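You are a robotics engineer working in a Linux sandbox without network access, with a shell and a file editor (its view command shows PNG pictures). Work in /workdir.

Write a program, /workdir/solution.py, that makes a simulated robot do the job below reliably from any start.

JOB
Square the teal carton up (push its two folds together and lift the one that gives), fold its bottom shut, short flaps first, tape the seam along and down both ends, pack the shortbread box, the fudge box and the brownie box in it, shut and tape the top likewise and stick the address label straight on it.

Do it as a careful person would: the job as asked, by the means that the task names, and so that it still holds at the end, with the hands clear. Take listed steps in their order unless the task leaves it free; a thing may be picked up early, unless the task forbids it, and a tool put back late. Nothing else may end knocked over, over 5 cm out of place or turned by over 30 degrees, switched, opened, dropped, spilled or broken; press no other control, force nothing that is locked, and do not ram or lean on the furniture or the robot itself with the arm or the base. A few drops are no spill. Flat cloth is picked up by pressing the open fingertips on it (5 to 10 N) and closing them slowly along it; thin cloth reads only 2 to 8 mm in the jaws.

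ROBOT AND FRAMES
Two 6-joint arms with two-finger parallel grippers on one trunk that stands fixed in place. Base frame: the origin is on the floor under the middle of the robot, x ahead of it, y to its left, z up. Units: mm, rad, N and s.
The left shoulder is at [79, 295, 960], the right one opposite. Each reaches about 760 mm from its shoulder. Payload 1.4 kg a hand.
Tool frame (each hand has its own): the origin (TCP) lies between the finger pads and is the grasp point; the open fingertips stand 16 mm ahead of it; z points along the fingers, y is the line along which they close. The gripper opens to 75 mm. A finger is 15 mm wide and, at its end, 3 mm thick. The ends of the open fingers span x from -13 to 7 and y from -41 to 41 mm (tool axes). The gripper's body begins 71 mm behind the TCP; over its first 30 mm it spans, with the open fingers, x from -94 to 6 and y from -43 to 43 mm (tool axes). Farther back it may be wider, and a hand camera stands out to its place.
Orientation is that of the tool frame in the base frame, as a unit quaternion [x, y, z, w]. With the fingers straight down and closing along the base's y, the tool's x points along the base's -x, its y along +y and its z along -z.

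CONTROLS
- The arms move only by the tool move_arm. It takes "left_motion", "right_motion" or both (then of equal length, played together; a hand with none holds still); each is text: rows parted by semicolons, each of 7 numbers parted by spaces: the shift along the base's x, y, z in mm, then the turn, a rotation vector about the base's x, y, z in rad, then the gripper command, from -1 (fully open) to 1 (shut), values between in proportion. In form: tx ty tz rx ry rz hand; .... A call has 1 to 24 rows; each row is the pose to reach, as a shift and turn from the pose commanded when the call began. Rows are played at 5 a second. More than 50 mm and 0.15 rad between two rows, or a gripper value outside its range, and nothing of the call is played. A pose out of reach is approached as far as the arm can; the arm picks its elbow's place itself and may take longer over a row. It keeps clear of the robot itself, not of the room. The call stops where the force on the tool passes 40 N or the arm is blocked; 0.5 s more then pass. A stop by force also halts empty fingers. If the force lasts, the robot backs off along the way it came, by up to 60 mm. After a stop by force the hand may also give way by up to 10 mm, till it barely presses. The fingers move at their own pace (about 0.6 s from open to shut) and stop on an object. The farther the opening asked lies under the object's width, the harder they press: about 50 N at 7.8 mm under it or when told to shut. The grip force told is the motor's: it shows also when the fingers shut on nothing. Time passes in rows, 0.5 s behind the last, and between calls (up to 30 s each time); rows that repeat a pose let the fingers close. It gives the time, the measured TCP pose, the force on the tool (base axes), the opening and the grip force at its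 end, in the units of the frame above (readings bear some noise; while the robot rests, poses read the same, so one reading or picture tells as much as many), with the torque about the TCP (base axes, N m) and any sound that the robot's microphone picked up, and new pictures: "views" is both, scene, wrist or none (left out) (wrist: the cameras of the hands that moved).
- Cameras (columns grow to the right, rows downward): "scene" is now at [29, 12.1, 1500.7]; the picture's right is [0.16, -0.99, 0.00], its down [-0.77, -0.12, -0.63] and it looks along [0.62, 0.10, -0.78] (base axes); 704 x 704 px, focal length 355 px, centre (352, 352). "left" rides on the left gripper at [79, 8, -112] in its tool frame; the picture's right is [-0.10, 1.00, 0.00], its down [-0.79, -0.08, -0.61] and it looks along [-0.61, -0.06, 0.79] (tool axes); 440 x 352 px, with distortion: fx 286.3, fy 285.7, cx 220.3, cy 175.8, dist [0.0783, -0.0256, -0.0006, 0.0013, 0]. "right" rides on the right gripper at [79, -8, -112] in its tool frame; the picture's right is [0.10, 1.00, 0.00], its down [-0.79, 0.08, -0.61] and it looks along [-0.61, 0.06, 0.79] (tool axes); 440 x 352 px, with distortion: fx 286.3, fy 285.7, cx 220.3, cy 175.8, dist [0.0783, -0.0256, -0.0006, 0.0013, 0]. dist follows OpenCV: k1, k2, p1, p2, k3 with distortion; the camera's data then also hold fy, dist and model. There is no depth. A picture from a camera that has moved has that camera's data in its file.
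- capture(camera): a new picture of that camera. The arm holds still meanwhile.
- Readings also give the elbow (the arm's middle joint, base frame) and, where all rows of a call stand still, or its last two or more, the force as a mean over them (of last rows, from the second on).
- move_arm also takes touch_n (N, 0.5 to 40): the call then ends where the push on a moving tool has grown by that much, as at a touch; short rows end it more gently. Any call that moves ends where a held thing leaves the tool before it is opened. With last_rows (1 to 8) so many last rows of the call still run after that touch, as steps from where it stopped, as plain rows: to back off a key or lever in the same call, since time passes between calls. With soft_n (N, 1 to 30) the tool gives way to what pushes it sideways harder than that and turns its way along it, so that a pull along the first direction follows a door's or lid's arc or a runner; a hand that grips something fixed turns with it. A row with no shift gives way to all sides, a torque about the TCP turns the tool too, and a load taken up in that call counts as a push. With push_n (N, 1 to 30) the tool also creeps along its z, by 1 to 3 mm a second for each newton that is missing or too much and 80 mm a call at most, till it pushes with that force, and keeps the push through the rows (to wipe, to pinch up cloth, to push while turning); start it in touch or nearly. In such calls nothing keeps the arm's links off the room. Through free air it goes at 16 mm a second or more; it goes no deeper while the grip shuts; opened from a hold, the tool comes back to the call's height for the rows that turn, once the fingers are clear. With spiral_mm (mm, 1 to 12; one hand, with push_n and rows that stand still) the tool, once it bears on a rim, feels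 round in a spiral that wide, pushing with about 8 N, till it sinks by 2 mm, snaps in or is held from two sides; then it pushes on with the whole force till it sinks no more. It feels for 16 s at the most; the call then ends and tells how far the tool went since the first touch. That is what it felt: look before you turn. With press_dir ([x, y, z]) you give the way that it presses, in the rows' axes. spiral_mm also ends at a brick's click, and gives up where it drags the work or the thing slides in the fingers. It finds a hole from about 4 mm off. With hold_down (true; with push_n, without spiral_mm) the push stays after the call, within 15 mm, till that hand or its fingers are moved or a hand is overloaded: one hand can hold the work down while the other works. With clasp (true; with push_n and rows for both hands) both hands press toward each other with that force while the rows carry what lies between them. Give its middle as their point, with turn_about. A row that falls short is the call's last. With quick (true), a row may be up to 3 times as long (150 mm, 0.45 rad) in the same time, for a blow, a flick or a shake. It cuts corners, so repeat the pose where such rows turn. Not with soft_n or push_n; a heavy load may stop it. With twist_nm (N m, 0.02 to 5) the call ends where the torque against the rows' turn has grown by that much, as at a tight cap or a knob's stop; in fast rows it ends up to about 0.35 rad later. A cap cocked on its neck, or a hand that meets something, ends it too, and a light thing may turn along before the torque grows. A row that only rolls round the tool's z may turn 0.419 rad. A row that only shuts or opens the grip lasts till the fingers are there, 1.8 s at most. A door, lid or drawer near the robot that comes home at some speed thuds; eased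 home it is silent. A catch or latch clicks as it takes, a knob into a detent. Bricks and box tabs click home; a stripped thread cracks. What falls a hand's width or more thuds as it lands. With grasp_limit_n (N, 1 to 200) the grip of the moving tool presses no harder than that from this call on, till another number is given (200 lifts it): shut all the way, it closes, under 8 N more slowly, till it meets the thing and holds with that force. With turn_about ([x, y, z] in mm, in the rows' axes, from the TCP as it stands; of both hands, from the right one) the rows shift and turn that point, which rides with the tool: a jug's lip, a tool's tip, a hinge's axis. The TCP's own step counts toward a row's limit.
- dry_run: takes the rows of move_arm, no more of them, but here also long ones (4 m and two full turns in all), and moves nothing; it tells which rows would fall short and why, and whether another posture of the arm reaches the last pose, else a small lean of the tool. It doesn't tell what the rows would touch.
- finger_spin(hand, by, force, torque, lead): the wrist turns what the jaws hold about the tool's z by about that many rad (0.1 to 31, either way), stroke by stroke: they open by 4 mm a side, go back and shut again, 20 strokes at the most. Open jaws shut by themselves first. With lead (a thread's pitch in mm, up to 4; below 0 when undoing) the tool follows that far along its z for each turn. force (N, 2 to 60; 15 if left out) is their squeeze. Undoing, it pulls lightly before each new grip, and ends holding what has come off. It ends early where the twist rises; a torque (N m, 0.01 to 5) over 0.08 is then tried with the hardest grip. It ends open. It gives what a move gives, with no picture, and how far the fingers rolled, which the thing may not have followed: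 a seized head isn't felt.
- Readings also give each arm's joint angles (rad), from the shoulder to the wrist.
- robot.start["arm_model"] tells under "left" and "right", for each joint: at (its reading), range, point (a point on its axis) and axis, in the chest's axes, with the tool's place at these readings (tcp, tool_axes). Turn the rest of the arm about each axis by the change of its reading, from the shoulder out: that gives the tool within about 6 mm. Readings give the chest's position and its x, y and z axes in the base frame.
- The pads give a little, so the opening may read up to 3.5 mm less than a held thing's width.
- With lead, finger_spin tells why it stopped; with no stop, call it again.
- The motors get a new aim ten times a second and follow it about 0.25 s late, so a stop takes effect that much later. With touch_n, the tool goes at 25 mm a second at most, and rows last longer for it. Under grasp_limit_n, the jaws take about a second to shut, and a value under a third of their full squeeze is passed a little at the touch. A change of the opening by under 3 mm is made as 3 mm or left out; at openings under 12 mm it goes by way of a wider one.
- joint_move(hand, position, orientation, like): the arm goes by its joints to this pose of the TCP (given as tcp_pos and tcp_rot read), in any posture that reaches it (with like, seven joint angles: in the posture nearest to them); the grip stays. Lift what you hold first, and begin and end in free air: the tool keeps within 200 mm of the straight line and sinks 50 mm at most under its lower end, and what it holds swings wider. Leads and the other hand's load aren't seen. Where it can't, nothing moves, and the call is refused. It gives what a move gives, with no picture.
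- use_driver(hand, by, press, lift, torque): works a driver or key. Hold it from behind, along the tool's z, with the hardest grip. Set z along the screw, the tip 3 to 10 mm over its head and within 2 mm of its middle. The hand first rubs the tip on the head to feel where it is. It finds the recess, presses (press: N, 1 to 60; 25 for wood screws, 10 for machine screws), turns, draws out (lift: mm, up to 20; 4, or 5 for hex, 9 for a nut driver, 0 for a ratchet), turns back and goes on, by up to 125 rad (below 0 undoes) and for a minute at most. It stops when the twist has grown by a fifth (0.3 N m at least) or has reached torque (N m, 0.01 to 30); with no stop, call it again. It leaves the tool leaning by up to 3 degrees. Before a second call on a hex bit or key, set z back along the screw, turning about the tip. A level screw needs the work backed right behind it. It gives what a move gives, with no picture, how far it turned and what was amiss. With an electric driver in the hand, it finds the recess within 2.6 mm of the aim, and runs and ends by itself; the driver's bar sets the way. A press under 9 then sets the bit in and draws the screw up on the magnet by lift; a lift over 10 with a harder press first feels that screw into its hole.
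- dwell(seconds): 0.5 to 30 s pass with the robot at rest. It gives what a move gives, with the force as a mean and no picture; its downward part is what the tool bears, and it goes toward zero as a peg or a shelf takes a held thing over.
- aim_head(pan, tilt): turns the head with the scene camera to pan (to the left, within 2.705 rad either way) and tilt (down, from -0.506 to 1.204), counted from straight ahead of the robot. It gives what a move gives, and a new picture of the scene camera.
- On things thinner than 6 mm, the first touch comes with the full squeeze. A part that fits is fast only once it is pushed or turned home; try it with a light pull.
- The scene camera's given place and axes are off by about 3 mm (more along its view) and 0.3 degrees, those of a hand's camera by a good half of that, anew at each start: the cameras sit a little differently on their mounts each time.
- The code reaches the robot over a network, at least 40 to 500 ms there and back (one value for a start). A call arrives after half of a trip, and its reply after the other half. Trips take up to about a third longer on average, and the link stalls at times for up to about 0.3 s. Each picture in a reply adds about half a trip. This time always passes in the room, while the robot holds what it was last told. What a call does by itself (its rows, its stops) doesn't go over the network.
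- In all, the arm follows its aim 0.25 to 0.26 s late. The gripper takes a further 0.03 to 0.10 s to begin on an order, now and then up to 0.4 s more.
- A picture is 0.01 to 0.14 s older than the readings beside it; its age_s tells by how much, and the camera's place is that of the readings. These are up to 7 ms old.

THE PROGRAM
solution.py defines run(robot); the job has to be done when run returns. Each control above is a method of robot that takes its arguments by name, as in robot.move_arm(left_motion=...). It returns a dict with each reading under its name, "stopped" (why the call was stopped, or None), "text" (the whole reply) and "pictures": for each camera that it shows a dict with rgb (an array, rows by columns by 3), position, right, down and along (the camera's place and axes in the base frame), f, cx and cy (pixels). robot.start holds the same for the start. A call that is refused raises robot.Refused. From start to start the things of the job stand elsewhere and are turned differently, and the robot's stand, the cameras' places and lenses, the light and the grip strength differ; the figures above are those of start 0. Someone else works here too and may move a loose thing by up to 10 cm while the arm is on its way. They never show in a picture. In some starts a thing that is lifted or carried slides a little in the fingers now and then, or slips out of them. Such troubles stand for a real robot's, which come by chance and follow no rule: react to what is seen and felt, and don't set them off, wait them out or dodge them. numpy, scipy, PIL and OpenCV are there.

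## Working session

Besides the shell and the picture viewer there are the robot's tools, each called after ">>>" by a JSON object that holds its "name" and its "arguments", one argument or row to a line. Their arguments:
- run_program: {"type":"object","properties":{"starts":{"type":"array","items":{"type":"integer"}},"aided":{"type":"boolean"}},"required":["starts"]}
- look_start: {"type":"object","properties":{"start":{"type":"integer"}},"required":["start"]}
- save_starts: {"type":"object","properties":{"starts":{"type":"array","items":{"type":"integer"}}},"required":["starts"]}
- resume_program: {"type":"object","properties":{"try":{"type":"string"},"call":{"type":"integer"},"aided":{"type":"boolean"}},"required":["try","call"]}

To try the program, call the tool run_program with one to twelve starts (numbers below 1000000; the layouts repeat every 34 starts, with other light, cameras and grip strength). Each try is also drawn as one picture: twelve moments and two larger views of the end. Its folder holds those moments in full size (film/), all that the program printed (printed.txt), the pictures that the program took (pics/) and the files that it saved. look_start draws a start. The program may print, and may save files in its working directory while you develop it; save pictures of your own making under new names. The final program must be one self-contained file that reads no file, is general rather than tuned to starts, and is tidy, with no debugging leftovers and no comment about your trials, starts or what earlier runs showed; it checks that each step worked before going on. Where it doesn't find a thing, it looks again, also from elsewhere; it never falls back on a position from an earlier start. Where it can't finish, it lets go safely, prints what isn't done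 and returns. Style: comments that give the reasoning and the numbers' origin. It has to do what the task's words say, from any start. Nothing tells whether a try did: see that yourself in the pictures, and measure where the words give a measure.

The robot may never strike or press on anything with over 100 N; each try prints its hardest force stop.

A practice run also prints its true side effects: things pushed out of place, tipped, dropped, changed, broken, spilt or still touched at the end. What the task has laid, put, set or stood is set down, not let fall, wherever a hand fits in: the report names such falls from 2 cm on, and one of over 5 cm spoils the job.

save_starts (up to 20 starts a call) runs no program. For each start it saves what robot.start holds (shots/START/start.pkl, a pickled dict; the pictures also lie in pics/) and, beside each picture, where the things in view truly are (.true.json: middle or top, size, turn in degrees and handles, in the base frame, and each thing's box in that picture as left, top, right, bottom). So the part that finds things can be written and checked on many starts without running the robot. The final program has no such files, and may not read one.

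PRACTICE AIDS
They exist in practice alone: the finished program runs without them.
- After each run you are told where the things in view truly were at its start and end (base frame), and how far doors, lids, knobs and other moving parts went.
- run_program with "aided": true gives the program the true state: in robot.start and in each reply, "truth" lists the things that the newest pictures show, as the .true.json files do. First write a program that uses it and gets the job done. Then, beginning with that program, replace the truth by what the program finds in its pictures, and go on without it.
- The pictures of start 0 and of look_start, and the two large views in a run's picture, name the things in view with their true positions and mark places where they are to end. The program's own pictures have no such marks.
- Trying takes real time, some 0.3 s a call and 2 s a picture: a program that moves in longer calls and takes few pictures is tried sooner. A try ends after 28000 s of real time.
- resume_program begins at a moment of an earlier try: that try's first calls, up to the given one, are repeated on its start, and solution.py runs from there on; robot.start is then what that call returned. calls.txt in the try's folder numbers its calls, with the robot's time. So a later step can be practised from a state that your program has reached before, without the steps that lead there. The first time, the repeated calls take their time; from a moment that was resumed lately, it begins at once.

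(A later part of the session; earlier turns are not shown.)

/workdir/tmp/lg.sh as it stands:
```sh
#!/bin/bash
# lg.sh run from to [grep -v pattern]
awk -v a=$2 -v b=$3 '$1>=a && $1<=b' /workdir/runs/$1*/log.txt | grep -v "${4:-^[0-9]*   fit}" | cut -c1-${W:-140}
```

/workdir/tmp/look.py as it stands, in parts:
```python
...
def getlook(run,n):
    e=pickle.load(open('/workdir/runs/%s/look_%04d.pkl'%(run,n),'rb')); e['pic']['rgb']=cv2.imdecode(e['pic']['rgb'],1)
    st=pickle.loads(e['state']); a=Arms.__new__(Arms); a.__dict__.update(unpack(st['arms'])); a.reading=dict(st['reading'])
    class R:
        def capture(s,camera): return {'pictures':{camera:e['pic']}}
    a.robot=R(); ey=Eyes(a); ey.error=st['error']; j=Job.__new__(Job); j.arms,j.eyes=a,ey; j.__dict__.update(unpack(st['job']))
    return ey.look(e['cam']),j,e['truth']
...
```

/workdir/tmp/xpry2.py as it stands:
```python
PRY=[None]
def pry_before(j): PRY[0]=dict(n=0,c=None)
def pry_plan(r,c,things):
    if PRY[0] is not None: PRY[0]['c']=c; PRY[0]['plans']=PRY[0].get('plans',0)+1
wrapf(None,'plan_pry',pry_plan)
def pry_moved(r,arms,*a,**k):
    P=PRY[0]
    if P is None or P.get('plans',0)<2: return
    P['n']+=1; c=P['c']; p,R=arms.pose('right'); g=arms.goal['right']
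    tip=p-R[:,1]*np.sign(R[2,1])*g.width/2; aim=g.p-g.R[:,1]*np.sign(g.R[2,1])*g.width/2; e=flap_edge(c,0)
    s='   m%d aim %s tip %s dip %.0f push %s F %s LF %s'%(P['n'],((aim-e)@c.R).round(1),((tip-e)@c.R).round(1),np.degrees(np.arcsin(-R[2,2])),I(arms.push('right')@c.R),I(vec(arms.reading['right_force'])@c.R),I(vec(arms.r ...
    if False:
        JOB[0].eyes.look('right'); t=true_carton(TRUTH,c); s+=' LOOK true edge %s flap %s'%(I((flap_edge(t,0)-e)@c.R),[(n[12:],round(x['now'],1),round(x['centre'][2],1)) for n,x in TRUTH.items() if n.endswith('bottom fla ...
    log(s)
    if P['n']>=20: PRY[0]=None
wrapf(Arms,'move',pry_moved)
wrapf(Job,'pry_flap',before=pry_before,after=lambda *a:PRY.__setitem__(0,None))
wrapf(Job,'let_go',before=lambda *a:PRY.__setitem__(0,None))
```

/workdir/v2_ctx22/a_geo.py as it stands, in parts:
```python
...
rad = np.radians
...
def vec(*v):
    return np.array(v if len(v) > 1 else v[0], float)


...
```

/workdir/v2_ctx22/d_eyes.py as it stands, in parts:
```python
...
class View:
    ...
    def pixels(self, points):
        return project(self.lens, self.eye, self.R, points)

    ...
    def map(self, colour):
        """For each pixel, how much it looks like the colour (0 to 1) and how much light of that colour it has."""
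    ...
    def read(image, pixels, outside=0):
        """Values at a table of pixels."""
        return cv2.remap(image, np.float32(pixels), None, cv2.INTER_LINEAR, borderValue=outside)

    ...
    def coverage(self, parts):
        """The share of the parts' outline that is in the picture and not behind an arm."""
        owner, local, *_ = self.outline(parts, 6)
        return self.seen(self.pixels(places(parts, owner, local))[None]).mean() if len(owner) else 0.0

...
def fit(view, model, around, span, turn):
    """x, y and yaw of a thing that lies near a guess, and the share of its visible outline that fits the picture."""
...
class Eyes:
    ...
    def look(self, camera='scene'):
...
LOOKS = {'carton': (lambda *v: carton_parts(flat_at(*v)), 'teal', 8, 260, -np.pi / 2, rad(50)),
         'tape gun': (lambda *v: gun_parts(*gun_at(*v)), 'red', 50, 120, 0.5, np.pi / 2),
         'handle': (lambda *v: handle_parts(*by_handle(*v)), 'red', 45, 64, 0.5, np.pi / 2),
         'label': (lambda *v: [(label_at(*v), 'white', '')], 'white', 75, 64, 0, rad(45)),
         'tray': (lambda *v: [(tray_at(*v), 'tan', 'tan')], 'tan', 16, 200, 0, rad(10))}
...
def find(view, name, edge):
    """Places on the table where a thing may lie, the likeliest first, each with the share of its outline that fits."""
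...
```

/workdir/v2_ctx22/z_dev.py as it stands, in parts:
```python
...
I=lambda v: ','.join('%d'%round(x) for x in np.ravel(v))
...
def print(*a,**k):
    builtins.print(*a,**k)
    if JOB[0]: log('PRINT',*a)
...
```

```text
truly, at the start (base frame, mm): teal carton middle [438.0, -74.0, 742.0], turned -92.0 degrees; shortbread box middle [376.0, 121.0, 759.0], turned -147.0 degrees; teal carton inside top [393.0, -72.0, 818.0], turned -92.0 degrees; fudge box middle [376.0, 223.0, 756.0], turned 2.0 degrees; brownie box middle [611.0, -57.0, 758.0], turned -75.0 degrees; address label middle [516.0, 233.0, 815.0], turned -89.0 degrees; teal carton left bottom flap middle [354.0, -40.0, 748.0], turned to 0.0 degrees (shut 90.0, open 0.0); teal carton front bottom flap middle [349.0, -70.0, 742.0], turned to 0.0 degrees (shut 90.0, open 0.0); teal carton back bottom flap middle [344.0, -220.0, 751.0], turned to 0.0 degrees (shut 90.0, open 0.0); teal carton left wall middle [439.0, -43.0, 748.0], turned to 2.0 degrees (shut 90.0, open 0.0); teal carton back wall middle [432.0, -223.0, 751.0], turned to 178.0 degrees (shut 90.0, open 0.0); label feeder middle [554.0, 234.0, 777.0], turned -89.0 degrees; red-dotted tree biscuit middle [505.0, 342.0, 779.0], turned 0.0 degrees; swirl lollipop middle [398.0, 408.0, 779.0], turned -90.0 degrees; teal carton left top flap middle [524.0, -47.0, 748.0], turned to 0.0 degrees (shut 90.0, open 0.0); teal carton front top flap middle [527.0, -77.0, 742.0], turned to 0.0 degrees (shut 90.0, open 0.0)
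truly, at the end (base frame, mm): teal carton middle [470.0, -62.0, 742.0], turned -91.0 degrees; brownie box middle [279.0, -446.0, 758.0], turned 81.0 degrees; teal carton left wall middle [470.0, -32.0, 748.0], turned to 2.0 degrees (shut 90.0, open 0.0); teal carton back bottom flap middle [380.0, -211.0, 751.0], turned to 0.0 degrees (shut 90.0, open 0.0); teal carton left top flap middle [555.0, -33.0, 748.0], turned to 0.0 degrees (shut 90.0, open 0.0); teal carton left bottom flap middle [385.0, -31.0, 748.0], turned to 0.0 degrees (shut 90.0, open 0.0); teal carton front top flap middle [559.0, -63.0, 742.0], turned to 0.0 degrees (shut 90.0, open 0.0); teal carton front bottom flap middle [381.0, -61.0, 742.0], turned to 0.0 degrees (shut 90.0, open 0.0); teal carton back wall middle [468.0, -212.0, 751.0], turned to 178.0 degrees (shut 90.0, open 0.0); teal carton back top flap middle [557.0, -213.0, 751.0], turned to 0.0 degrees (shut 90.0, open 0.0); carton leaflet middle [772.0, -93.0, 873.0], turned -90.0 degrees
truly, parts that move: teal carton left bottom flap turns from 90 (shut) to 0 (open) degrees: 0 at the start, 0 to 0 on the way, 0 at the end; teal carton front bottom flap turns from 90 (shut) to 0 (open) degrees: 0 at the start, 0 to 0 on the way, 0 at the end; teal carton back bottom flap turns from 90 (shut) to 0 (open) degrees: 0 at the start, 0 to 0 on the way, 0 at the end; teal carton left wall turns from 90 (shut) to 0 (open) degrees: 2 at the start, 2 to 2 on the way, 2 at the end; teal carton back wall turns from 90 (shut) to 0 (open) degrees: 178 at the start, 178 to 178 on the way, 178 at the end; teal carton left top flap turns from 90 (shut) to 0 (open) degrees: 0 at the start, 0 to 0.1 on the way, 0 at the end; teal carton front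 top flap turns from 90 (shut) to 0 (open) degrees: 0 at the start, 0 to 0 on the way, 0 at the end; teal carton back top flap turns from 90 (shut) to 0 (open) degrees: 0 at the start, 0 to 0 on the way, 0 at the end
trying again: stopped in row 4 (right hand): the held thing left the tool; the commanded pose is now the measured one
TROUBLE TypeError('pry_plan() takes 3 positional arguments but 4 were given') [('square', 2378), ('swing', 2341), ('pry_flap', 2284)]
1:77 2:142

start 211: the program ran to its end; ended at 540 s after 194 calls; force stops 0; side effects: none; picture: runs/125_start211/film.png
truly, at the start (base frame, mm): shortbread box middle [359.0, -9.0, 759.0], turned -54.0 degrees; teal carton inside top [430.0, -205.0, 818.0], turned -90.0 degrees; fudge box middle [494.0, 42.0, 756.0], turned 144.0 degrees; brownie box middle [660.0, -170.0, 758.0], turned -90.0 degrees; address label middle [593.0, 45.0, 815.0], turned -90.0 degrees; teal carton back bottom flap middle [386.0, -355.0, 751.0], turned to 0.0 degrees (shut 90.0, open 0.0); teal carton front bottom flap middle [386.0, -205.0, 742.0], turned to 0.0 degrees (shut 90.0, open 0.0); teal carton left bottom flap middle [390.0, -175.0, 748.0], turned to 0.0 degrees (shut 90.0, open 0.0); swirl lollipop middle [448.0, 318.0, 779.0], turned -90.0 degrees; peppermint stick middle [401.0, 258.0, 772.0], turned 0.0 degrees; swirl lollipop middle [448.0, 258.0, 779.0], turned -90.0 degrees; teal carton back wall middle [475.0, -355.0, 751.0], turned to 178.0 degrees (shut 90.0, open 0.0); teal carton left wall middle [475.0, -175.0, 748.0], turned to 2.0 degrees (shut 90.0, open 0.0); gingerbread roof middle [555.0, 324.0, 792.0], turned 0.0 degrees; gingerbread roof middle [555.0,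 280.0, 792.0], turned 0.0 degrees; biscuit holder middle [510.0, 258.0, 755.0], turned -90.0 degrees
truly, at the end (base frame, mm): teal carton middle [475.0, -205.0, 742.0], turned -90.0 degrees; shortbread box middle [359.0, -9.0, 759.0], turned -54.0 degrees; teal carton inside top [430.0, -205.0, 818.0], turned -90.0 degrees; fudge box middle [494.0, 42.0, 756.0], turned 144.0 degrees; brownie box middle [660.0, -170.0, 758.0], turned -90.0 degrees; address label middle [593.0, 45.0, 815.0], turned -90.0 degrees; red tape gun middle [504.0, -578.0, 769.0], turned 5.0 degrees; teal carton back top flap middle [564.0, -355.0, 751.0], turned to 0.0 degrees (shut 90.0, open 0.0); teal carton back wall middle [475.0, -355.0, 751.0], turned to 178.0 degrees (shut 90.0, open 0.0); teal carton back bottom flap middle [386.0, -355.0, 751.0], turned to 0.0 degrees (shut 90.0, open 0.0); teal carton front top flap middle [564.0, -205.0, 742.0], turned to 0.0 degrees (shut 90.0, open 0.0); teal carton left top flap middle [560.0, -175.0, 748.0], turned to 0.0 degrees (shut 90.0, open 0.0); teal carton left wall middle [475.0, -175.0, 748.0], turned to 2.0 degrees (shut 90.0, open 0.0); teal carton front bottom flap middle [386.0, -205.0, 742.0], turned to 0.0 degrees (shut 90.0, open 0.0); carton leaflet middle [789.0, -230.0, 873.0], turned -90.0 degrees; teal carton left bottom flap middle [390.0, -175.0, 748.0], turned to 0.0 degrees (shut 90.0, open 0.0)
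truly, parts that move: teal carton back bottom flap turns from 90 (shut) to 0 (open) degrees: 0 at the start, 0 to 0 on the way, 0 at the end; teal carton front bottom flap turns from 90 (shut) to 0 (open) degrees: 0 at the start, 0 to 0 on the way, 0 at the end; teal carton left bottom flap turns from 90 (shut) to 0 (open) degrees: 0 at the start, 0 to 0 on the way, 0 at the end; teal carton back wall turns from 90 (shut) to 0 (open) degrees: 178 at the start, 178 to 178 on the way, 178 at the end; teal carton left wall turns from 90 (shut) to 0 (open) degrees: 2 at the start, 2 to 2 on the way, 2 at the end; teal carton left top flap turns from 90 (shut) to 0 (open) degrees: 0 at the start, 0 to 0 on the way, 0 at the end; teal carton front top flap turns from 90 (shut) to 0 (open) degrees: 0 at the start, 0 to 0 on the way, 0 at the end; teal carton back top flap turns from 90 (shut) to 0 (open) degrees: 0 at the start, 0 to 0 on the way, 0 at the end
trying again: the brownie box was not found
trying again: the brownie box was not found
TROUBLE Trouble('the brownie box was not found') [('survey', 2118), ('locate', 2041)]

start 218: the program ran to its end; ended at 400 s after 128 calls; force stops 0; side effects: none; picture: runs/125_start218/film.png
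truly, at the start (base frame, mm): shortbread box middle [320.0, 70.0, 759.0], turned -90.0 degrees; teal carton inside top [380.0, -155.0, 818.0], turned -90.0 degrees; fudge box middle [416.0, 29.0, 756.0], turned 28.0 degrees; brownie box middle [610.0, -120.0, 758.0], turned -90.0 degrees; address label middle [543.0, 95.0, 815.0], turned -90.0 degrees; teal carton back bottom flap middle [336.0, -305.0, 751.0], turned to 0.0 degrees (shut 90.0, open 0.0); teal carton back wall middle [425.0, -305.0, 751.0], turned to 178.0 degrees (shut 90.0, open 0.0); swirl lollipop middle [398.0, 368.0, 779.0], turned -90.0 degrees; teal carton front bottom flap middle [336.0, -155.0, 742.0], turned to 0.0 degrees (shut 90.0, open 0.0); swirl lollipop middle [398.0, 308.0, 779.0], turned -90.0 degrees; peppermint stick middle [351.0, 308.0, 772.0], turned 0.0 degrees; teal carton left bottom flap middle [340.0, -125.0, 748.0], turned to 0.0 degrees (shut 90.0, open 0.0); teal carton back top flap middle [514.0, -305.0, 751.0], turned to 0.0 degrees (shut 90.0, open 0.0); teal carton left wall middle [425.0, -125.0, 748.0], turned to 2.0 degrees (shut 90.0, open 0.0); teal carton front top flap middle [514.0, -155.0, 742.0], turned to 0.0 degrees (shut 90.0, open 0.0); gingerbread roof middle [505.0, 374.0, 792.0], turned 0.0 degrees
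truly, at the end (base frame, mm): teal carton middle [482.0, -137.0, 742.0], turned -91.0 degrees; fudge box middle [440.0, 89.0, 756.0], turned -20.0 degrees; address label middle [543.0, 95.0, 815.0], turned -90.0 degrees; teal carton left wall middle [482.0, -106.0, 748.0], turned to 2.0 degrees (shut 90.0, open 0.0); teal carton left top flap middle [567.0, -108.0, 748.0], turned to 0.0 degrees (shut 90.0, open 0.0); teal carton back bottom flap middle [390.0, -285.0, 751.0], turned to 0.0 degrees (shut 90.0, open 0.0); teal carton front top flap middle [571.0, -138.0, 742.0], turned to 0.0 degrees (shut 90.0, open 0.0); teal carton left bottom flap middle [398.0, -105.0, 748.0], turned to 0.0 degrees (shut 90.0, open 0.0); teal carton front bottom flap middle [393.0, -135.0, 742.0], turned to 0.0 degrees (shut 90.0, open 0.0); teal carton back wall middle [479.0, -286.0, 751.0], turned to 178.0 degrees (shut 90.0, open 0.0); teal carton back top flap middle [568.0, -288.0, 751.0], turned to 0.0 degrees (shut 90.0, open 0.0); carton leaflet middle [740.0, -181.0, 873.0], turned -90.0 degrees; label feeder middle [581.0, 95.0, 777.0], turned -90.0 degrees
truly, parts that move: teal carton back bottom flap turns from 90 (shut) to 0 (open) degrees: 0 at the start, 0 to 0 on the way, 0 at the end; teal carton back wall turns from 90 (shut) to 0 (open) degrees: 178 at the start, 178 to 178 on the way, 178 at the end; teal carton front bottom flap turns from 90 (shut) to 0 (open) degrees: 0 at the start, 0 to 0 on the way, 0 at the end; teal carton left bottom flap turns from 90 (shut) to 0 (open) degrees: 0 at the start, 0 to 0 on the way, 0 at the end; teal carton back top flap turns from 90 (shut) to 0 (open) degrees: 0 at the start, 0 to 0 on the way, 0 at the end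; teal carton left wall turns from 90 (shut) to 0 (open) degrees: 2 at the start, 2 to 2 on the way, 2 at the end; teal carton front top flap turns from 90 (shut) to 0 (open) degrees: 0 at the start, 0 to 0 on the way, 0 at the end; teal carton left top flap turns from 90 (shut) to 0 (open) degrees: 0 at the start, 0 to 0 on the way, 0 at the end
TROUBLE TypeError('pry_plan() takes 3 positional arguments but 4 were given') [('square', 2378), ('swing', 2341), ('pry_flap', 2284)]
1:85 2:124

start 225: the program ran to its end; ended at 306 s after 109 calls; force stops 0; side effects: none; picture: runs/125_start225/film.png
truly, at the start (base frame, mm): teal carton middle [368.0, -125.0, 742.0], turned -70.0 degrees; shortbread box middle [260.0, 80.0, 759.0], turned -46.0 degrees; teal carton inside top [326.0, -140.0, 818.0], turned -70.0 degrees; fudge box middle [449.0, 171.0, 756.0], turned 82.0 degrees; brownie box middle [555.0, -104.0, 758.0], turned -97.0 degrees; address label middle [530.0, 170.0, 815.0], turned -91.0 degrees; teal carton back bottom flap middle [337.0, -296.0, 751.0], turned to 0.0 degrees (shut 90.0, open 0.0); teal carton front bottom flap middle [284.0, -156.0, 742.0], turned to 0.0 degrees (shut 90.0, open 0.0); teal carton back wall middle [420.0, -265.0, 751.0], turned to 178.0 degrees (shut 90.0, open 0.0); teal carton left bottom flap middle [278.0, -126.0, 748.0], turned to 0.0 degrees (shut 90.0, open 0.0); teal carton left wall middle [357.0, -96.0, 748.0], turned to 2.0 degrees (shut 90.0, open 0.0); teal carton back top flap middle [503.0, -234.0, 751.0], turned to 0.0 degrees (shut 90.0, open 0.0); teal carton front top flap middle [451.0, -94.0, 742.0], turned to 0.0 degrees (shut 90.0, open 0.0); teal carton left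 top flap middle [437.0, -67.0, 748.0], turned to 0.0 degrees (shut 90.0, open 0.0); red-dotted tree biscuit middle [455.0, 292.0, 779.0], turned 0.0 degrees; swirl lollipop middle [348.0, 358.0, 779.0], turned -90.0 degrees
truly, at the end (base frame, mm): teal carton middle [453.0, -132.0, 742.0], turned -90.0 degrees; teal carton inside top [409.0, -133.0, 818.0], turned -90.0 degrees; fudge box middle [449.0, 171.0, 756.0], turned 82.0 degrees; brownie box middle [400.0, 78.0, 758.0], turned -59.0 degrees; teal carton left wall middle [453.0, -102.0, 748.0], turned to 2.0 degrees (shut 90.0, open 0.0); teal carton left top flap middle [538.0, -102.0, 748.0], turned to 0.0 degrees (shut 90.0, open 0.0); teal carton front top flap middle [542.0, -132.0, 742.0], turned to 0.0 degrees (shut 90.0, open 0.0); teal carton back bottom flap middle [366.0, -283.0, 751.0], turned to 0.0 degrees (shut 90.0, open 0.0); teal carton front bottom flap middle [365.0, -133.0, 742.0], turned to 0.0 degrees (shut 90.0, open 0.0); teal carton left bottom flap middle [368.0, -103.0, 748.0], turned to 0.0 degrees (shut 90.0, open 0.0); teal carton back wall middle [455.0, -282.0, 751.0], turned to 178.0 degrees (shut 90.0, open 0.0); teal carton back top flap middle [543.0, -282.0, 751.0], turned to 0.0 degrees (shut 90.0, open 0.0); carton leaflet middle [708.0, -127.0, 873.0], turned -92.0 degrees
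truly, parts that move: teal carton back bottom flap turns from 90 (shut) to 0 (open) degrees: 0 at the start, 0 to 0 on the way, 0 at the end; teal carton front bottom flap turns from 90 (shut) to 0 (open) degrees: 0 at the start, 0 to 0 on the way, 0 at the end; teal carton back wall turns from 90 (shut) to 0 (open) degrees: 178 at the start, 178 to 178 on the way, 178 at the end; teal carton left bottom flap turns from 90 (shut) to 0 (open) degrees: 0 at the start, 0 to 0 on the way, 0 at the end; teal carton left wall turns from 90 (shut) to 0 (open) degrees: 2 at the start, 2 to 2 on the way, 2 at the end; teal carton back top flap turns from 90 (shut) to 0 (open) degrees: 0 at the start, 0 to 0 on the way, 0 at the end; teal carton front top flap turns from 90 (shut) to 0 (open) degrees: 0 at the start, 0 to 0 on the way, 0 at the end; teal carton left top flap turns from 90 (shut) to 0 (open) degrees: 0 at the start, 0 to 0 on the way, 0 at the end
TROUBLE TypeError('pry_plan() takes 3 positional arguments but 4 were given') [('square', 2378), ('swing', 2341), ('pry_flap', 2284)]
1:74 2:105

start 229: the program ran to its end; ended at 304 s after 108 calls; force stops 0; side effects: none; picture: runs/125_start229/film.png
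truly, at the start (base frame, mm): shortbread box middle [320.0, 70.0, 759.0], turned -90.0 degrees; teal carton inside top [380.0, -155.0, 818.0], turned -90.0 degrees; fudge box middle [420.0, 112.0, 756.0], turned 123.0 degrees; brownie box middle [610.0, -120.0, 758.0], turned -90.0 degrees; address label middle [543.0, 95.0, 815.0], turned -90.0 degrees; swirl lollipop middle [398.0, 368.0, 779.0], turned -90.0 degrees; swirl lollipop middle [398.0, 308.0, 779.0], turned -90.0 degrees; gingerbread roof middle [505.0, 374.0, 792.0], turned 0.0 degrees; peppermint stick middle [351.0, 308.0, 772.0], turned 0.0 degrees; gingerbread roof middle [505.0, 330.0, 792.0], turned 0.0 degrees; grooved board middle [480.0, 580.0, 748.0], turned -90.0 degrees; biscuit holder middle [460.0, 308.0, 755.0], turned -90.0 degrees; teal carton back bottom flap middle [336.0, -305.0, 751.0], turned to 0.0 degrees (shut 90.0, open 0.0); green-dotted tree biscuit middle [505.0, 286.0, 783.0], turned 0.0 degrees; teal carton front bottom flap middle [336.0, -155.0, 742.0], turned to 0.0 degrees (shut 90.0, open 0.0); teal carton left bottom flap middle [340.0, -125.0, 748.0], turned to 0.0 degrees (shut 90.0, open 0.0)
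truly, at the end (base frame, mm): teal carton middle [427.0, -139.0, 742.0], turned -71.0 degrees; shortbread box middle [320.0, 70.0, 759.0], turned -90.0 degrees; teal carton inside top [384.0, -153.0, 818.0], turned -71.0 degrees; brownie box middle [297.0, -466.0, 758.0], turned 79.0 degrees; teal carton left wall middle [417.0, -110.0, 748.0], turned to 2.0 degrees (shut 90.0, open 0.0); teal carton front bottom flap middle [343.0, -167.0, 742.0], turned to 0.0 degrees (shut 90.0, open 0.0); teal carton left bottom flap middle [337.0, -138.0, 748.0], turned to 0.0 degrees (shut 90.0, open 0.0); teal carton back bottom flap middle [391.0, -309.0, 751.0], turned to 0.0 degrees (shut 90.0, open 0.0); teal carton left top flap middle [497.0, -83.0, 748.0], turned to 0.0 degrees (shut 90.0, open 0.0); teal carton front top flap middle [511.0, -110.0, 742.0], turned to 0.0 degrees (shut 90.0, open 0.0); teal carton back wall middle [475.0, -281.0, 751.0], turned to 178.0 degrees (shut 90.0, open 0.0); teal carton back top flap middle [559.0, -252.0, 751.0], turned to 0.0 degrees (shut 90.0, open 0.0); red tape gun middle [430.0, -535.0, 769.0], turned 42.0 degrees; carton leaflet middle [745.0, -182.0, 873.0], turned -91.0 degrees
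truly, parts that move: teal carton back bottom flap turns from 90 (shut) to 0 (open) degrees: 0 at the start, 0 to 0 on the way, 0 at the end; teal carton front bottom flap turns from 90 (shut) to 0 (open) degrees: 0 at the start, 0 to 0 on the way, 0 at the end; teal carton left bottom flap turns from 90 (shut) to 0 (open) degrees: 0 at the start, 0 to 0 on the way, 0 at the end; teal carton left wall turns from 90 (shut) to 0 (open) degrees: 2 at the start, 2 to 2 on the way, 2 at the end; teal carton left top flap turns from 90 (shut) to 0 (open) degrees: 0 at the start, 0 to 0 on the way, 0 at the end; teal carton front top flap turns from 90 (shut) to 0 (open) degrees: 0 at the start, 0 to 0 on the way, 0 at the end; teal carton back wall turns from 90 (shut) to 0 (open) degrees: 178 at the start, 178 to 178 on the way, 178 at the end; teal carton back top flap turns from 90 (shut) to 0 (open) degrees: 0 at the start, 0 to 0 on the way, 0 at the end
TROUBLE TypeError('pry_plan() takes 3 positional arguments but 4 were given') [('square', 2378), ('swing', 2341), ('pry_flap', 2284)]
1:72 2:104

start 233: the program ran to its end; ended at 312 s after 110 calls; force stops 0; side effects: none; picture: runs/125_start233/film.png
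truly, at the start (base frame, mm): shortbread box middle [260.0, 183.0, 759.0], turned 149.0 degrees; teal carton inside top [303.0, -85.0, 818.0], turned -104.0 degrees; fudge box middle [408.0, 109.0, 756.0], turned -113.0 degrees; brownie box middle [555.0, -64.0, 758.0], turned -84.0 degrees; address label middle [496.0, 172.0, 815.0], turned -98.0 degrees; teal carton back wall middle [311.0, -241.0, 751.0], turned to 178.0 degrees (shut 90.0, open 0.0); swirl lollipop middle [348.0, 418.0, 779.0], turned -90.0 degrees; teal carton back top flap middle [397.0, -262.0, 751.0], turned to 0.0 degrees (shut 90.0, open 0.0); teal carton front top flap middle [432.0, -117.0, 742.0], turned to 0.0 degrees (shut 90.0, open 0.0); teal carton left wall middle [353.0, -66.0, 748.0], turned to 2.0 degrees (shut 90.0, open 0.0); teal carton left top flap middle [436.0, -87.0, 748.0], turned to 0.0 degrees (shut 90.0, open 0.0); swirl lollipop middle [348.0, 358.0, 779.0], turned -90.0 degrees; peppermint stick middle [301.0, 358.0, 772.0], turned 0.0 degrees; teal carton back bottom flap middle [224.0, -220.0, 751.0], turned to 0.0 degrees (shut 90.0, open 0.0); teal carton front bottom flap middle [260.0, -75.0, 742.0], turned to 0.0 degrees (shut 90.0, open 0.0); teal carton left bottom flap middle [271.0, -46.0, 748.0], turned to 0.0 degrees (shut 90.0, open 0.0)
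truly, at the end (base frame, mm): teal carton middle [471.0, -102.0, 742.0], turned -91.0 degrees; brownie box middle [278.0, -396.0, 758.0], turned 82.0 degrees; teal carton left wall middle [471.0, -72.0, 748.0], turned to 2.0 degrees (shut 90.0, open 0.0); teal carton left top flap middle [556.0, -74.0, 748.0], turned to 0.0 degrees (shut 90.0, open 0.0); teal carton back bottom flap middle [378.0, -249.0, 751.0], turned to 0.0 degrees (shut 90.0, open 0.0); teal carton front top flap middle [559.0, -104.0, 742.0], turned to 0.0 degrees (shut 90.0, open 0.0); teal carton left bottom flap middle [386.0, -70.0, 748.0], turned to 0.0 degrees (shut 90.0, open 0.0); teal carton front bottom flap middle [382.0, -100.0, 742.0], turned to 0.1 degrees (shut 90.0, open 0.0); teal carton back wall middle [467.0, -252.0, 751.0], turned to 178.0 degrees (shut 90.0, open 0.0); teal carton back top flap middle [556.0, -254.0, 751.0], turned to 0.0 degrees (shut 90.0, open 0.0); carton leaflet middle [706.0, -203.0, 873.0], turned -92.0 degrees; label feeder middle [534.0, 167.0, 777.0], turned -98.0 degrees
truly, parts that move: teal carton back wall turns from 90 (shut) to 0 (open) degrees: 178 at the start, 178 to 178 on the way, 178 at the end; teal carton back top flap turns from 90 (shut) to 0 (open) degrees: 0 at the start, 0 to 0 on the way, 0 at the end; teal carton front top flap turns from 90 (shut) to 0 (open) degrees: 0 at the start, 0 to 0 on the way, 0 at the end; teal carton left wall turns from 90 (shut) to 0 (open) degrees: 2 at the start, 2 to 2 on the way, 2 at the end; teal carton left top flap turns from 90 (shut) to 0 (open) degrees: 0 at the start, 0 to 0 on the way, 0 at the end; teal carton back bottom flap turns from 90 (shut) to 0 (open) degrees: 0 at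 the start, 0 to 0 on the way, 0 at the end; teal carton front bottom flap turns from 90 (shut) to 0 (open) degrees: 0 at the start, 0 to 0.1 on the way, 0.1 at the end; teal carton left bottom flap turns from 90 (shut) to 0 (open) degrees: 0 at the start, 0 to 0 on the way, 0 at the end
TROUBLE TypeError('pry_plan() takes 3 positional arguments but 4 were given') [('square', 2378), ('swing', 2341), ('pry_flap', 2284)]
1:75 2:106
```

```bash
cd /workdir; sed -i 's/def pry_plan(r,c,things):/def pry_plan(r,c,*a):/' tmp/xpry.py tmp/xpry2.py; sed -n '/^class View/,/^def refine/p' v2/d_eyes.py; sed -n '/^def find(/,/^def fit_carton/p' v2/d_eyes.py | head -60; grep -n "PAINTS\|COLOURS" v2/d_eyes.py | head; W=130 tmp/lg.sh 125_start250 85 172 'carton [0-9]\|  fit' | head -48
```

```text
class View:
    """A picture with its camera's corrected place; hidden marks the pixels that the arms cover."""

    def __init__(self, picture, eye, R):
        self.eye, self.R = eye, R
        # The given centre counts from the picture's corner, the array from its first pixel's middle.
        self.lens = (picture['f'], picture.get('fy', picture['f']), picture['cx'] - 0.5, picture['cy'] - 0.5, picture.get('dist', [0] * 5))
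        rgb = cv2.GaussianBlur(np.float32(picture['rgb']), (0, 0), 0.6)
        # The table, the fingers and the walls are grey: they give the white balance.
        sample = rgb[::4, ::4].reshape(-1, 3)
        grey = sample[(np.ptp(sample, axis=1) < 0.25 * sample.max(1)) & (sample.min(1) > 60) & (sample.max(1) < 245)]
        cast = np.median(grey / grey.mean(1, keepdims=True), 0) if len(grey) > 100 else np.ones(3)
        # Highlights are squeezed toward pure white whatever the cast, so they are spread out again first.
        self.rgb = np.float32(np.stack([np.interp(rgb[..., i], (0, 190, 235, 255), (0, 190 / k, 245 / k ** 0.6, 300)) for i, k in enumerate(cast)], -1))
        self.hidden = np.zeros(rgb.shape[:2], np.uint8)
        self.maps = {}

    def pixels(self, points):
        return project(self.lens, self.eye, self.R, points)

    def hide_balls(self, centres, radii):
        depth = (centres - self.eye) @ self.R[:, 2]
        for centre, radius, d in zip(centres, radii, depth):
            if d > radius + 20:
                size = self.lens[0] * (radius + 8) * norm(centre - self.eye) / d ** 2
                cv2.circle(self.hidden, tuple(np.int32(self.pixels(centre)).tolist()), int(size), 1, -1)

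    def hide_hull(self, points):
        hull = cv2.convexHull(np.int32(self.pixels(points)))
        cv2.fillConvexPoly(self.hidden, hull, 1)
        cv2.polylines(self.hidden, [hull], True, 1, 9)

    def daylight(self, blue):
        """How blue the window makes the table nearby: only pale patches wider than a box's face count."""
        width = int(45 * self.lens[0] / (self.eye[2] - TABLE))
        pale = cv2.blur(np.float32(blue * (blue < 0.4)), (5, 5))
        return cv2.blur(cv2.dilate(cv2.erode(pale, np.ones((width,) * 2)), np.ones((6 * width,) * 2)), (2 * width,) * 2)

    def map(self, colour):
        """For each pixel, how much it looks like the colour (0 to 1) and how much light of that colour it has."""
        if colour not in self.maps:
            r, g, b = cv2.split(self.rgb)
            across, up, bright = r - (g + b) / 2, 0.866 * (g - b), (r + g + b) / 3
            strength = np.hypot(across, up) / (bright + 15)
            if colour == 'white':
                like = np.clip(1.5 - strength / 0.16, 0, 1) * np.clip(bright / 255, 0, 1) ** 2
                light = np.minimum(np.minimum(r, g), b) ** 3 / 255 ** 2  # the feeder under the label is nearly as bright
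            else:
                hue, spread, full = COLOURS[colour]
                off = wrap(np.degrees(np.arctan2(up, across)) - hue, 360) / spread
                tint = self.daylight(strength * (abs(off) < 1.5)) if colour == 'blue' else 0
                like = np.clip(1.5 - 1.5 * off ** 2, 0, 1) * np.clip(1.4 * (strength - tint) / full - 0.4, 0, 1)
                light = across * np.cos(rad(hue)) + up * np.sin(rad(hue)) - tint * (bright + 15)
                if colour == 'teal':  # in daylight the bright table is bluish enough to outdo the dark card
                    light = light - abs(up)
            self.maps[colour] = np.float32(like), np.float32(np.maximum(light, 0))
        return self.maps[colour]

    @staticmethod
    def read(image, pixels, outside=0):
        """Values at a table of pixels."""
        return cv2.remap(image, np.float32(pixels), None, cv2.INTER_LINEAR, borderValue=outside)

    def seen(self, pixels):
        return self.read(self.hidden, pixels, 1) == 0

    def outline(self, parts, spacing):
        """Points on the parts' edges, about so many pixels apart, that border on one of the colours.

        Gives for each its part, its place in that part, the way out of the colour (3D, one pixel long) and the colour.
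        """
        owner, local, along = [], [], []
        for i, (block, *_) in enumerate(parts):
            scale = self.lens[0] / norm(block.middle - self.eye)
            for k in range(3):
                count = int(round(block.size[k] * scale / spacing))
                shares = (np.arange(count) + 0.5) / max(count, 1) - 0.5
                points = [np.roll([s, a, b], k) for s in shares for a in (-0.5, 0.5) for b in (-0.5, 0.5)]
                owner, local, along = owner + [i] * len(points), local + points, along + [block.R[:, k]] * len(points)
        owner, local = np.array(owner, int), vec(local).reshape(-1, 3)
        rays = places(parts, owner, local) - self.eye
        out = unit(np.cross(vec(along).reshape(-1, 3), rays)) * norm(rays)[:, None] / self.lens[0]
        (plus, d1, _), (minus, d2, _) = [first_hit(self.eye, rays + s * 0.05 * out, parts) for s in (1, -1)]
        on_top = abs(np.minimum(d1, d2) - 1) < 0.002
        found = []
        for sign, inner, outer in ((1, minus, plus), (-1, plus, minus)):
            # Narrow gaps don't show, and narrow strips of a part mostly lie in the shade; but a flap's pale cut edge does show.
            within, _, part = first_hit(self.eye, rays - sign * 5 * unit(out), parts)
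            beside, beyond = [first_hit(self.eye, rays + sign * far * out, parts)[0] for far in (0.9, 2.5)]
            keep = on_top & ~np.isin(inner, ('', 'cut')) & (inner != outer) & (within == inner) & (part == owner) & ((beyond != inner) | (beside == 'cut'))
            found.append((owner[keep], local[keep], sign * out[keep], inner[keep]))
        return [np.concatenate(column) for column in zip(*found)]

    def edges(self, parts, reach, spacing=6):
        """Where the outline's points are in the picture, looking so many pixels to both sides.

        Gives part, place, normal, the pixel found, and whether one was.
        """
        owner, local, out, colour = self.outline(parts, spacing)
        points = places(parts, owner, local)
        here = self.pixels(points)
        normal = unit(self.pixels(points + out) - here)
        steps = np.arange(-reach - 3, reach + 3.1, 0.5)
        lines = here[:, None] + steps[:, None] * normal[:, None]
        keep = self.seen(lines)[:, len(steps) // 2 - 6:len(steps) // 2 + 7].all(1) if len(lines) else np.zeros(0, bool)
        owner, local, normal, here, lines, colour = [v[keep] for v in (owner, local, normal, here, lines, colour)]
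        if not len(lines):
            return owner, local, normal, here, np.zeros(0, bool)
        like, light = np.zeros((2,) + lines.shape[:2])
        for name in set(colour):
            like[colour == name], light[colour == name] = [self.read(m, lines[colour == name]) for m in self.map(name)]

        def mean(values, side):
            return sum(values[:, 6 + side * k:len(steps) - 6 + side * k] for k in (1, 2, 3, 4)) / 4
        drop = mean(like, -1) * (mean(light, -1) - mean(light, 1)) / (mean(light, -1) + 15)
        drop = drop * self.seen(lines + 3 * normal[:, None])[:, 6:-6]
        best = np.argmax(drop * (1 - 0.3 * abs(steps[6:-6]) / reach), 1)
        # To a fraction of a pixel, the edge is the centre of the light's fall nearby.
        around = best[:, None] + np.arange(1, 11)
        fall = np.minimum(np.diff(np.take_along_axis(light, around, 1), axis=1), 0) ** 2 + 1e-6
        shift = (fall * (steps[around[:, 1:]] - 0.25)).sum(1) / fall.sum(1)
        return owner, local, normal, here + shift[:, None] * normal, drop[np.arange(len(best)), best] > 0.15

    def likeness(self, parts, moves, grain=1.0):
        """How well the picture shows the parts' outline, for each of the moves (functions of points)."""
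        owner, local, out, colour = self.outline(parts, 8 * grain)
        points, total, count = places(parts, owner, local), 0, 0
        for name in set(colour):
            like = cv2.GaussianBlur(self.map(name)[0], (0, 0), 1.2 * grain)
            inner, outer = [self.pixels(moves((points + s * grain * out)[colour == name])) for s in (-1.5, 3.5)]
            seen = self.seen(inner) & self.seen(outer)
            total = total + (seen * (self.read(like, inner) - self.read(like, outer))).sum(1)
            count = count + seen.sum(1)
        return total / np.maximum(count, 0.6 * len(points) + 1)

    def coverage(self, parts):
        """The share of the parts' outline that is in the picture and not behind an arm."""
        owner, local, *_ = self.outline(parts, 6)
        return self.seen(self.pixels(places(parts, owner, local))[None]).mean() if len(owner) else 0.0

    def amount(self, colour, points):
        """How much the visible ones of these points look like the colour."""
        pixels = self.pixels(vec(points).reshape(1, -1, 3))
        seen = self.seen(pixels)
        return (self.read(self.map(colour)[0], pixels) * seen).sum() / max(seen.sum(), 1)


def places(parts, owner, local):
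    middle, R, size = [vec([getattr(b, key) for b, *_ in parts])[owner] for key in ('middle', 'R', 'size')]
    return middle + (R @ (local * size)[..., None])[..., 0]


def refine(views, stage, first, doubt, reaches, grain=0.5, start=None):
def find(view, name, edge):
    """Places on the table where a thing may lie, the likeliest first, each with the share of its outline that fits."""
    model, colour, height, size, yaw, turn = LOOKS[name]
    found = [fit_whole(view, model, (*spot, yaw), 0.2 * size + 15, turn) for spot in spots(view, colour, height, size, edge)]
    if name == 'tape gun' and max([share for _, share in found], default=0) < 0.5:
        found += [(by_handle(*place), 0.8 * share) for place, share in find(view, 'handle', edge)]
    return sorted([f for f in found if f[1] > 0.2], key=lambda f: -f[1])


def confirm(view, name, guess):
    """The same from a hand's camera, near a guess. The gun's round roll fits at any yaw and may be washed out, so its handle decides."""
    place, share = fit_whole(view, LOOKS[name][0], guess, 30, np.pi / 2 if name in BOXES else 0.3)
    if name != 'tape gun':
        return place, share
    if view.coverage(handle_parts(*place)) > 0.5:
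        share = min(share, 0.3 + fit(view, handle_parts, place, 8, 0.05)[1])
    alone, good = fit_whole(view, handle_parts, guess, 30, 0.3)
    return (place, share) if share > 0.7 * good else (alone, 0.7 * good)


def fit_carton(view, c, span, turn):
8:COLOURS = {'teal': (180, 28, 0.3), 'yellow': (47, 18, 0.3), 'pink': (335, 30, 0.14), 'blue': (213, 18, 0.17),
83:                hue, spread, full = COLOURS[colour]
85    plan_swing ('-88,61,37,49,-20', 1, '38,-2,48,24,94,46,74,49,32,84,30,25,42,58,98,31,75,50')
85    plan_pry 33,23,15,13,28,69,33,22,37,9
85    plan_swing ('-57,54,28,50,19', -1, '59,9,38,26,85,67,72,51,78,88,88,47,70,59,92,30,61,50')
85    plan_pry 28,44,20,17,30,76,45,16,37,15
85    plan_swing ('-50,48,28,50,16', -1, '49,38,38,26,81,68,73,56,77,87,84,53,70,61,96,32,75,50')
85    plan_pry 32,47,21,24,37,86,40,16,37,25
85 ===== 1 make room 228.5
85 PIVOT_GUN
85    plan_pivot 37,84,78,125,31
87 again right tape gun 549,-582,11 true 541,-580,769,11
87    plan_pivot 37,84,78,125,31
89   hold tape gun 21.8
92 SLIDE_FLAT
92    plan_slide 44,41,60,55,64,103,63,22,45
103 SLIDE_FLAT
103    plan_slide 42,50,61,56,60,103,59,22,45
114 SLIDE_FLAT
114    plan_slide 42,39,61,63,61,103,78,23,42
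127 SLIDE_FLAT
127    plan_slide 18,5,64,54,65,104,86,27,45
137 RELAY shortbread box
137    plan_relay (60, 'left', -1, [-8.56, -0.08, 0.0, 0.0], '418,31,759')
140 again left shortbread box 399,-31,-92 true 413,-24,759,-91,0
142   hold shortbread box 49.2
143   hold shortbread box 49.2
145   hold shortbread box 49.2
147 again left shortbread box 418,35,-19 true 430,39,759,-18,0
150 RELAY brownie box
150    plan_relay None
150 DRAW_NEARER brownie box
150    plan_rake ('right', array([0.  , 0.73]), '37,41,48,105,22,30')
152 again right brownie box 688,-239,-95 true 703,-229,758,-94,0
161 locate brownie box 644,-238,-94 true 658,-229,758,-94,0
161 RELAY brownie box
161    plan_relay (-25, 'right', 1, [-10.51, -0.8, -0.38, 0.07], '658,-489,758')
163 again right brownie box 645,-239,-95 true 658,-229,758,-94,0
165   hold brownie box 52.1
166   hold brownie box 52.1
168   hold brownie box 51.4
170 again right brownie box 660,-492,120 true 675,-477,758,122,0
172 ===== 2 square the carton up 491.6
172 SWING
172 PRY_FLAP
172    plan_pry 30,38,19,22,31,86,41,18,37,23
```

```bash
cd /workdir && W=130 tmp/lg.sh 125_start211 20 110 | head -30; ls runs/125_start211/look_* | sed 's/.*look_0*//; s/.pkl//' | tr '\n' ' '
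```

```text
29 calib 466,-282 y-90 t0 s2 f0,0,0,0 true 475,-280 y-90 t0 s2 f0,0,0,0 100,100,100,99,99,98,100,95,100,100,100,100 [ 0.6 -0.8 -5.
33 locate label 588,43,-1 true 593,45,815,0
38 locate shortbread box 354,-7,-54 true 359,-9,759,-54,0
42 locate fudge box 486,41,-37 true 494,42,756,144,0
62 PRINT trying again: the brownie box was not found
62 LET_GO
95 calib 464,-282 y-90 t0 s2 f0,0,0,0 true 475,-280 y-90 t0 s2 f0,0,0,0 100,100,100,100,100,100,100,100,100,100,100,100 [ 0.5 -0.5
99 locate label 587,45,0 true 593,45,815,0
104 locate shortbread box 351,-9,-54 true 359,-9,759,-54,0
108 locate fudge box 483,41,-37 true 494,42,756,144,0
3 6 9 12 15 19 21 24 27 29 30 33 36 38 40 42 44 46 49 51 54 56 58 60 62 66 69 72 75 78 81 85 87 90 93 95 96 99 102 104 106 108 110 112 115 117 120 122 124 126 128 132 135 138 141 144 147 151 153 156 158 160 161 164 167 169 171 173 175 177 180 182 185 187 189 191 193 
```

```bash
cd /workdir && sed -n '/^def spots(/,/^def /p' v2/d_eyes.py; sed -n '/^def fit_whole(/,/^def /p' v2/d_eyes.py; cat > tmp/b211.py <<'EOF'
exec(open('/workdir/tmp/look.py').read())
run='125_start211'; ims=[]
for n in (44,46,49,51,54,56,58,60,62):
    v,j,T=getlook(run,n)
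    t=vec(660-9,-170,rad(90)); model=LOOKS['brownie box'][0]
    px=v.pixels(vec(651,-170,776))
    print(n,v.camera,I(px),'cov %.2f'%v.coverage(model(*t)),'fit %.2f'%fit(v,model,t,15,0.2)[1],[(I(p[:2]),round(s,2)) for p,s in find(v,'brownie box',j.edge)], v.rgb[int(np.clip(px[1],0,351 if v.camera!='scene' else 703)),int(np.clip(px[0],0,439))].round())
    if n in (44,46,49,51,54,56):
        im=np.uint8(np.clip(v.rgb,0,255)); like=np.uint8(255*v.map('blue')[0])
        if v.camera=='scene': im=im[60:412,150:590]; like=like[60:412,150:590]
        ims.append(np.vstack([im,np.dstack([like]*3)]))
cv2.imwrite('tmp/s.png',cv2.resize(np.hstack(ims)[...,::-1],None,fx=0.6,fy=0.6,interpolation=cv2.INTER_AREA))
EOF
OMP_NUM_THREADS=1 python3 tmp/b211.py
```

```text
def spots(view, colour, height, size, edge):
    """Where on the table, at that height, a colour stands out most within a square of the size.

    In glare the table's own rim looks white, so white counts only well within it.
    """
    x, y = np.meshgrid(np.arange(edge - 20, edge + DEPTH + 20, 4.0), np.arange(-720, 560, 4.0), indexing='ij')
    pixels = view.pixels(np.stack([x, y, np.full_like(x, TABLE + height)], -1))
    like = view.read(view.map(colour)[0], pixels) * view.seen(pixels)
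    amount = cv2.blur(like, (size // 4,) * 2, borderType=cv2.BORDER_CONSTANT)
    amount = cv2.GaussianBlur(amount - cv2.blur(like, (size // 2,) * 2, borderType=cv2.BORDER_REPLICATE), (0, 0), size / 24)
    if colour == 'white':
        amount[(x < edge + 100) | (y < -300)] = 0
    found = []
    while len(found) < 4 and amount.max() > 0.015:
        i = np.unravel_index(amount.argmax(), x.shape)
        found.append((x[i], y[i]))
        amount[np.hypot(x - x[i], y - y[i]) < 0.8 * size] = 0
    return found


def fit(view, model, around, span, turn):
def fit_whole(view, model, *where):
    """As fit, but what is out of sight counts as missing."""
    place, share = fit(view, model, *where)
    return place, share * view.coverage(model(*place))


def find(view, name, edge):
44 scene 386,299 cov 1.00 fit 0.06 [] [149. 152. 151.]
46 right 101,321 cov 0.00 fit 0.00 [] [19. 18. 17.]
49 left -36,123 cov 0.31 fit 0.17 [] [59. 67. 78.]
51 left 177,224 cov 0.13 fit 0.00 [] [45. 42. 41.]
54 right 238,167 cov 0.37 fit 0.25 [] [147. 140. 137.]
56 right 478,-240 cov 0.00 fit 0.00 [] [51. 51. 50.]
58 right 357,-154 cov 0.00 fit 0.00 [] [107.  93.  83.]
60 right 830,-4791 cov 0.00 fit 0.00 [] [144. 100.  67.]
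62 right -1,-2283 cov 0.00 fit 0.00 [] [ 61. 153. 157.]
```

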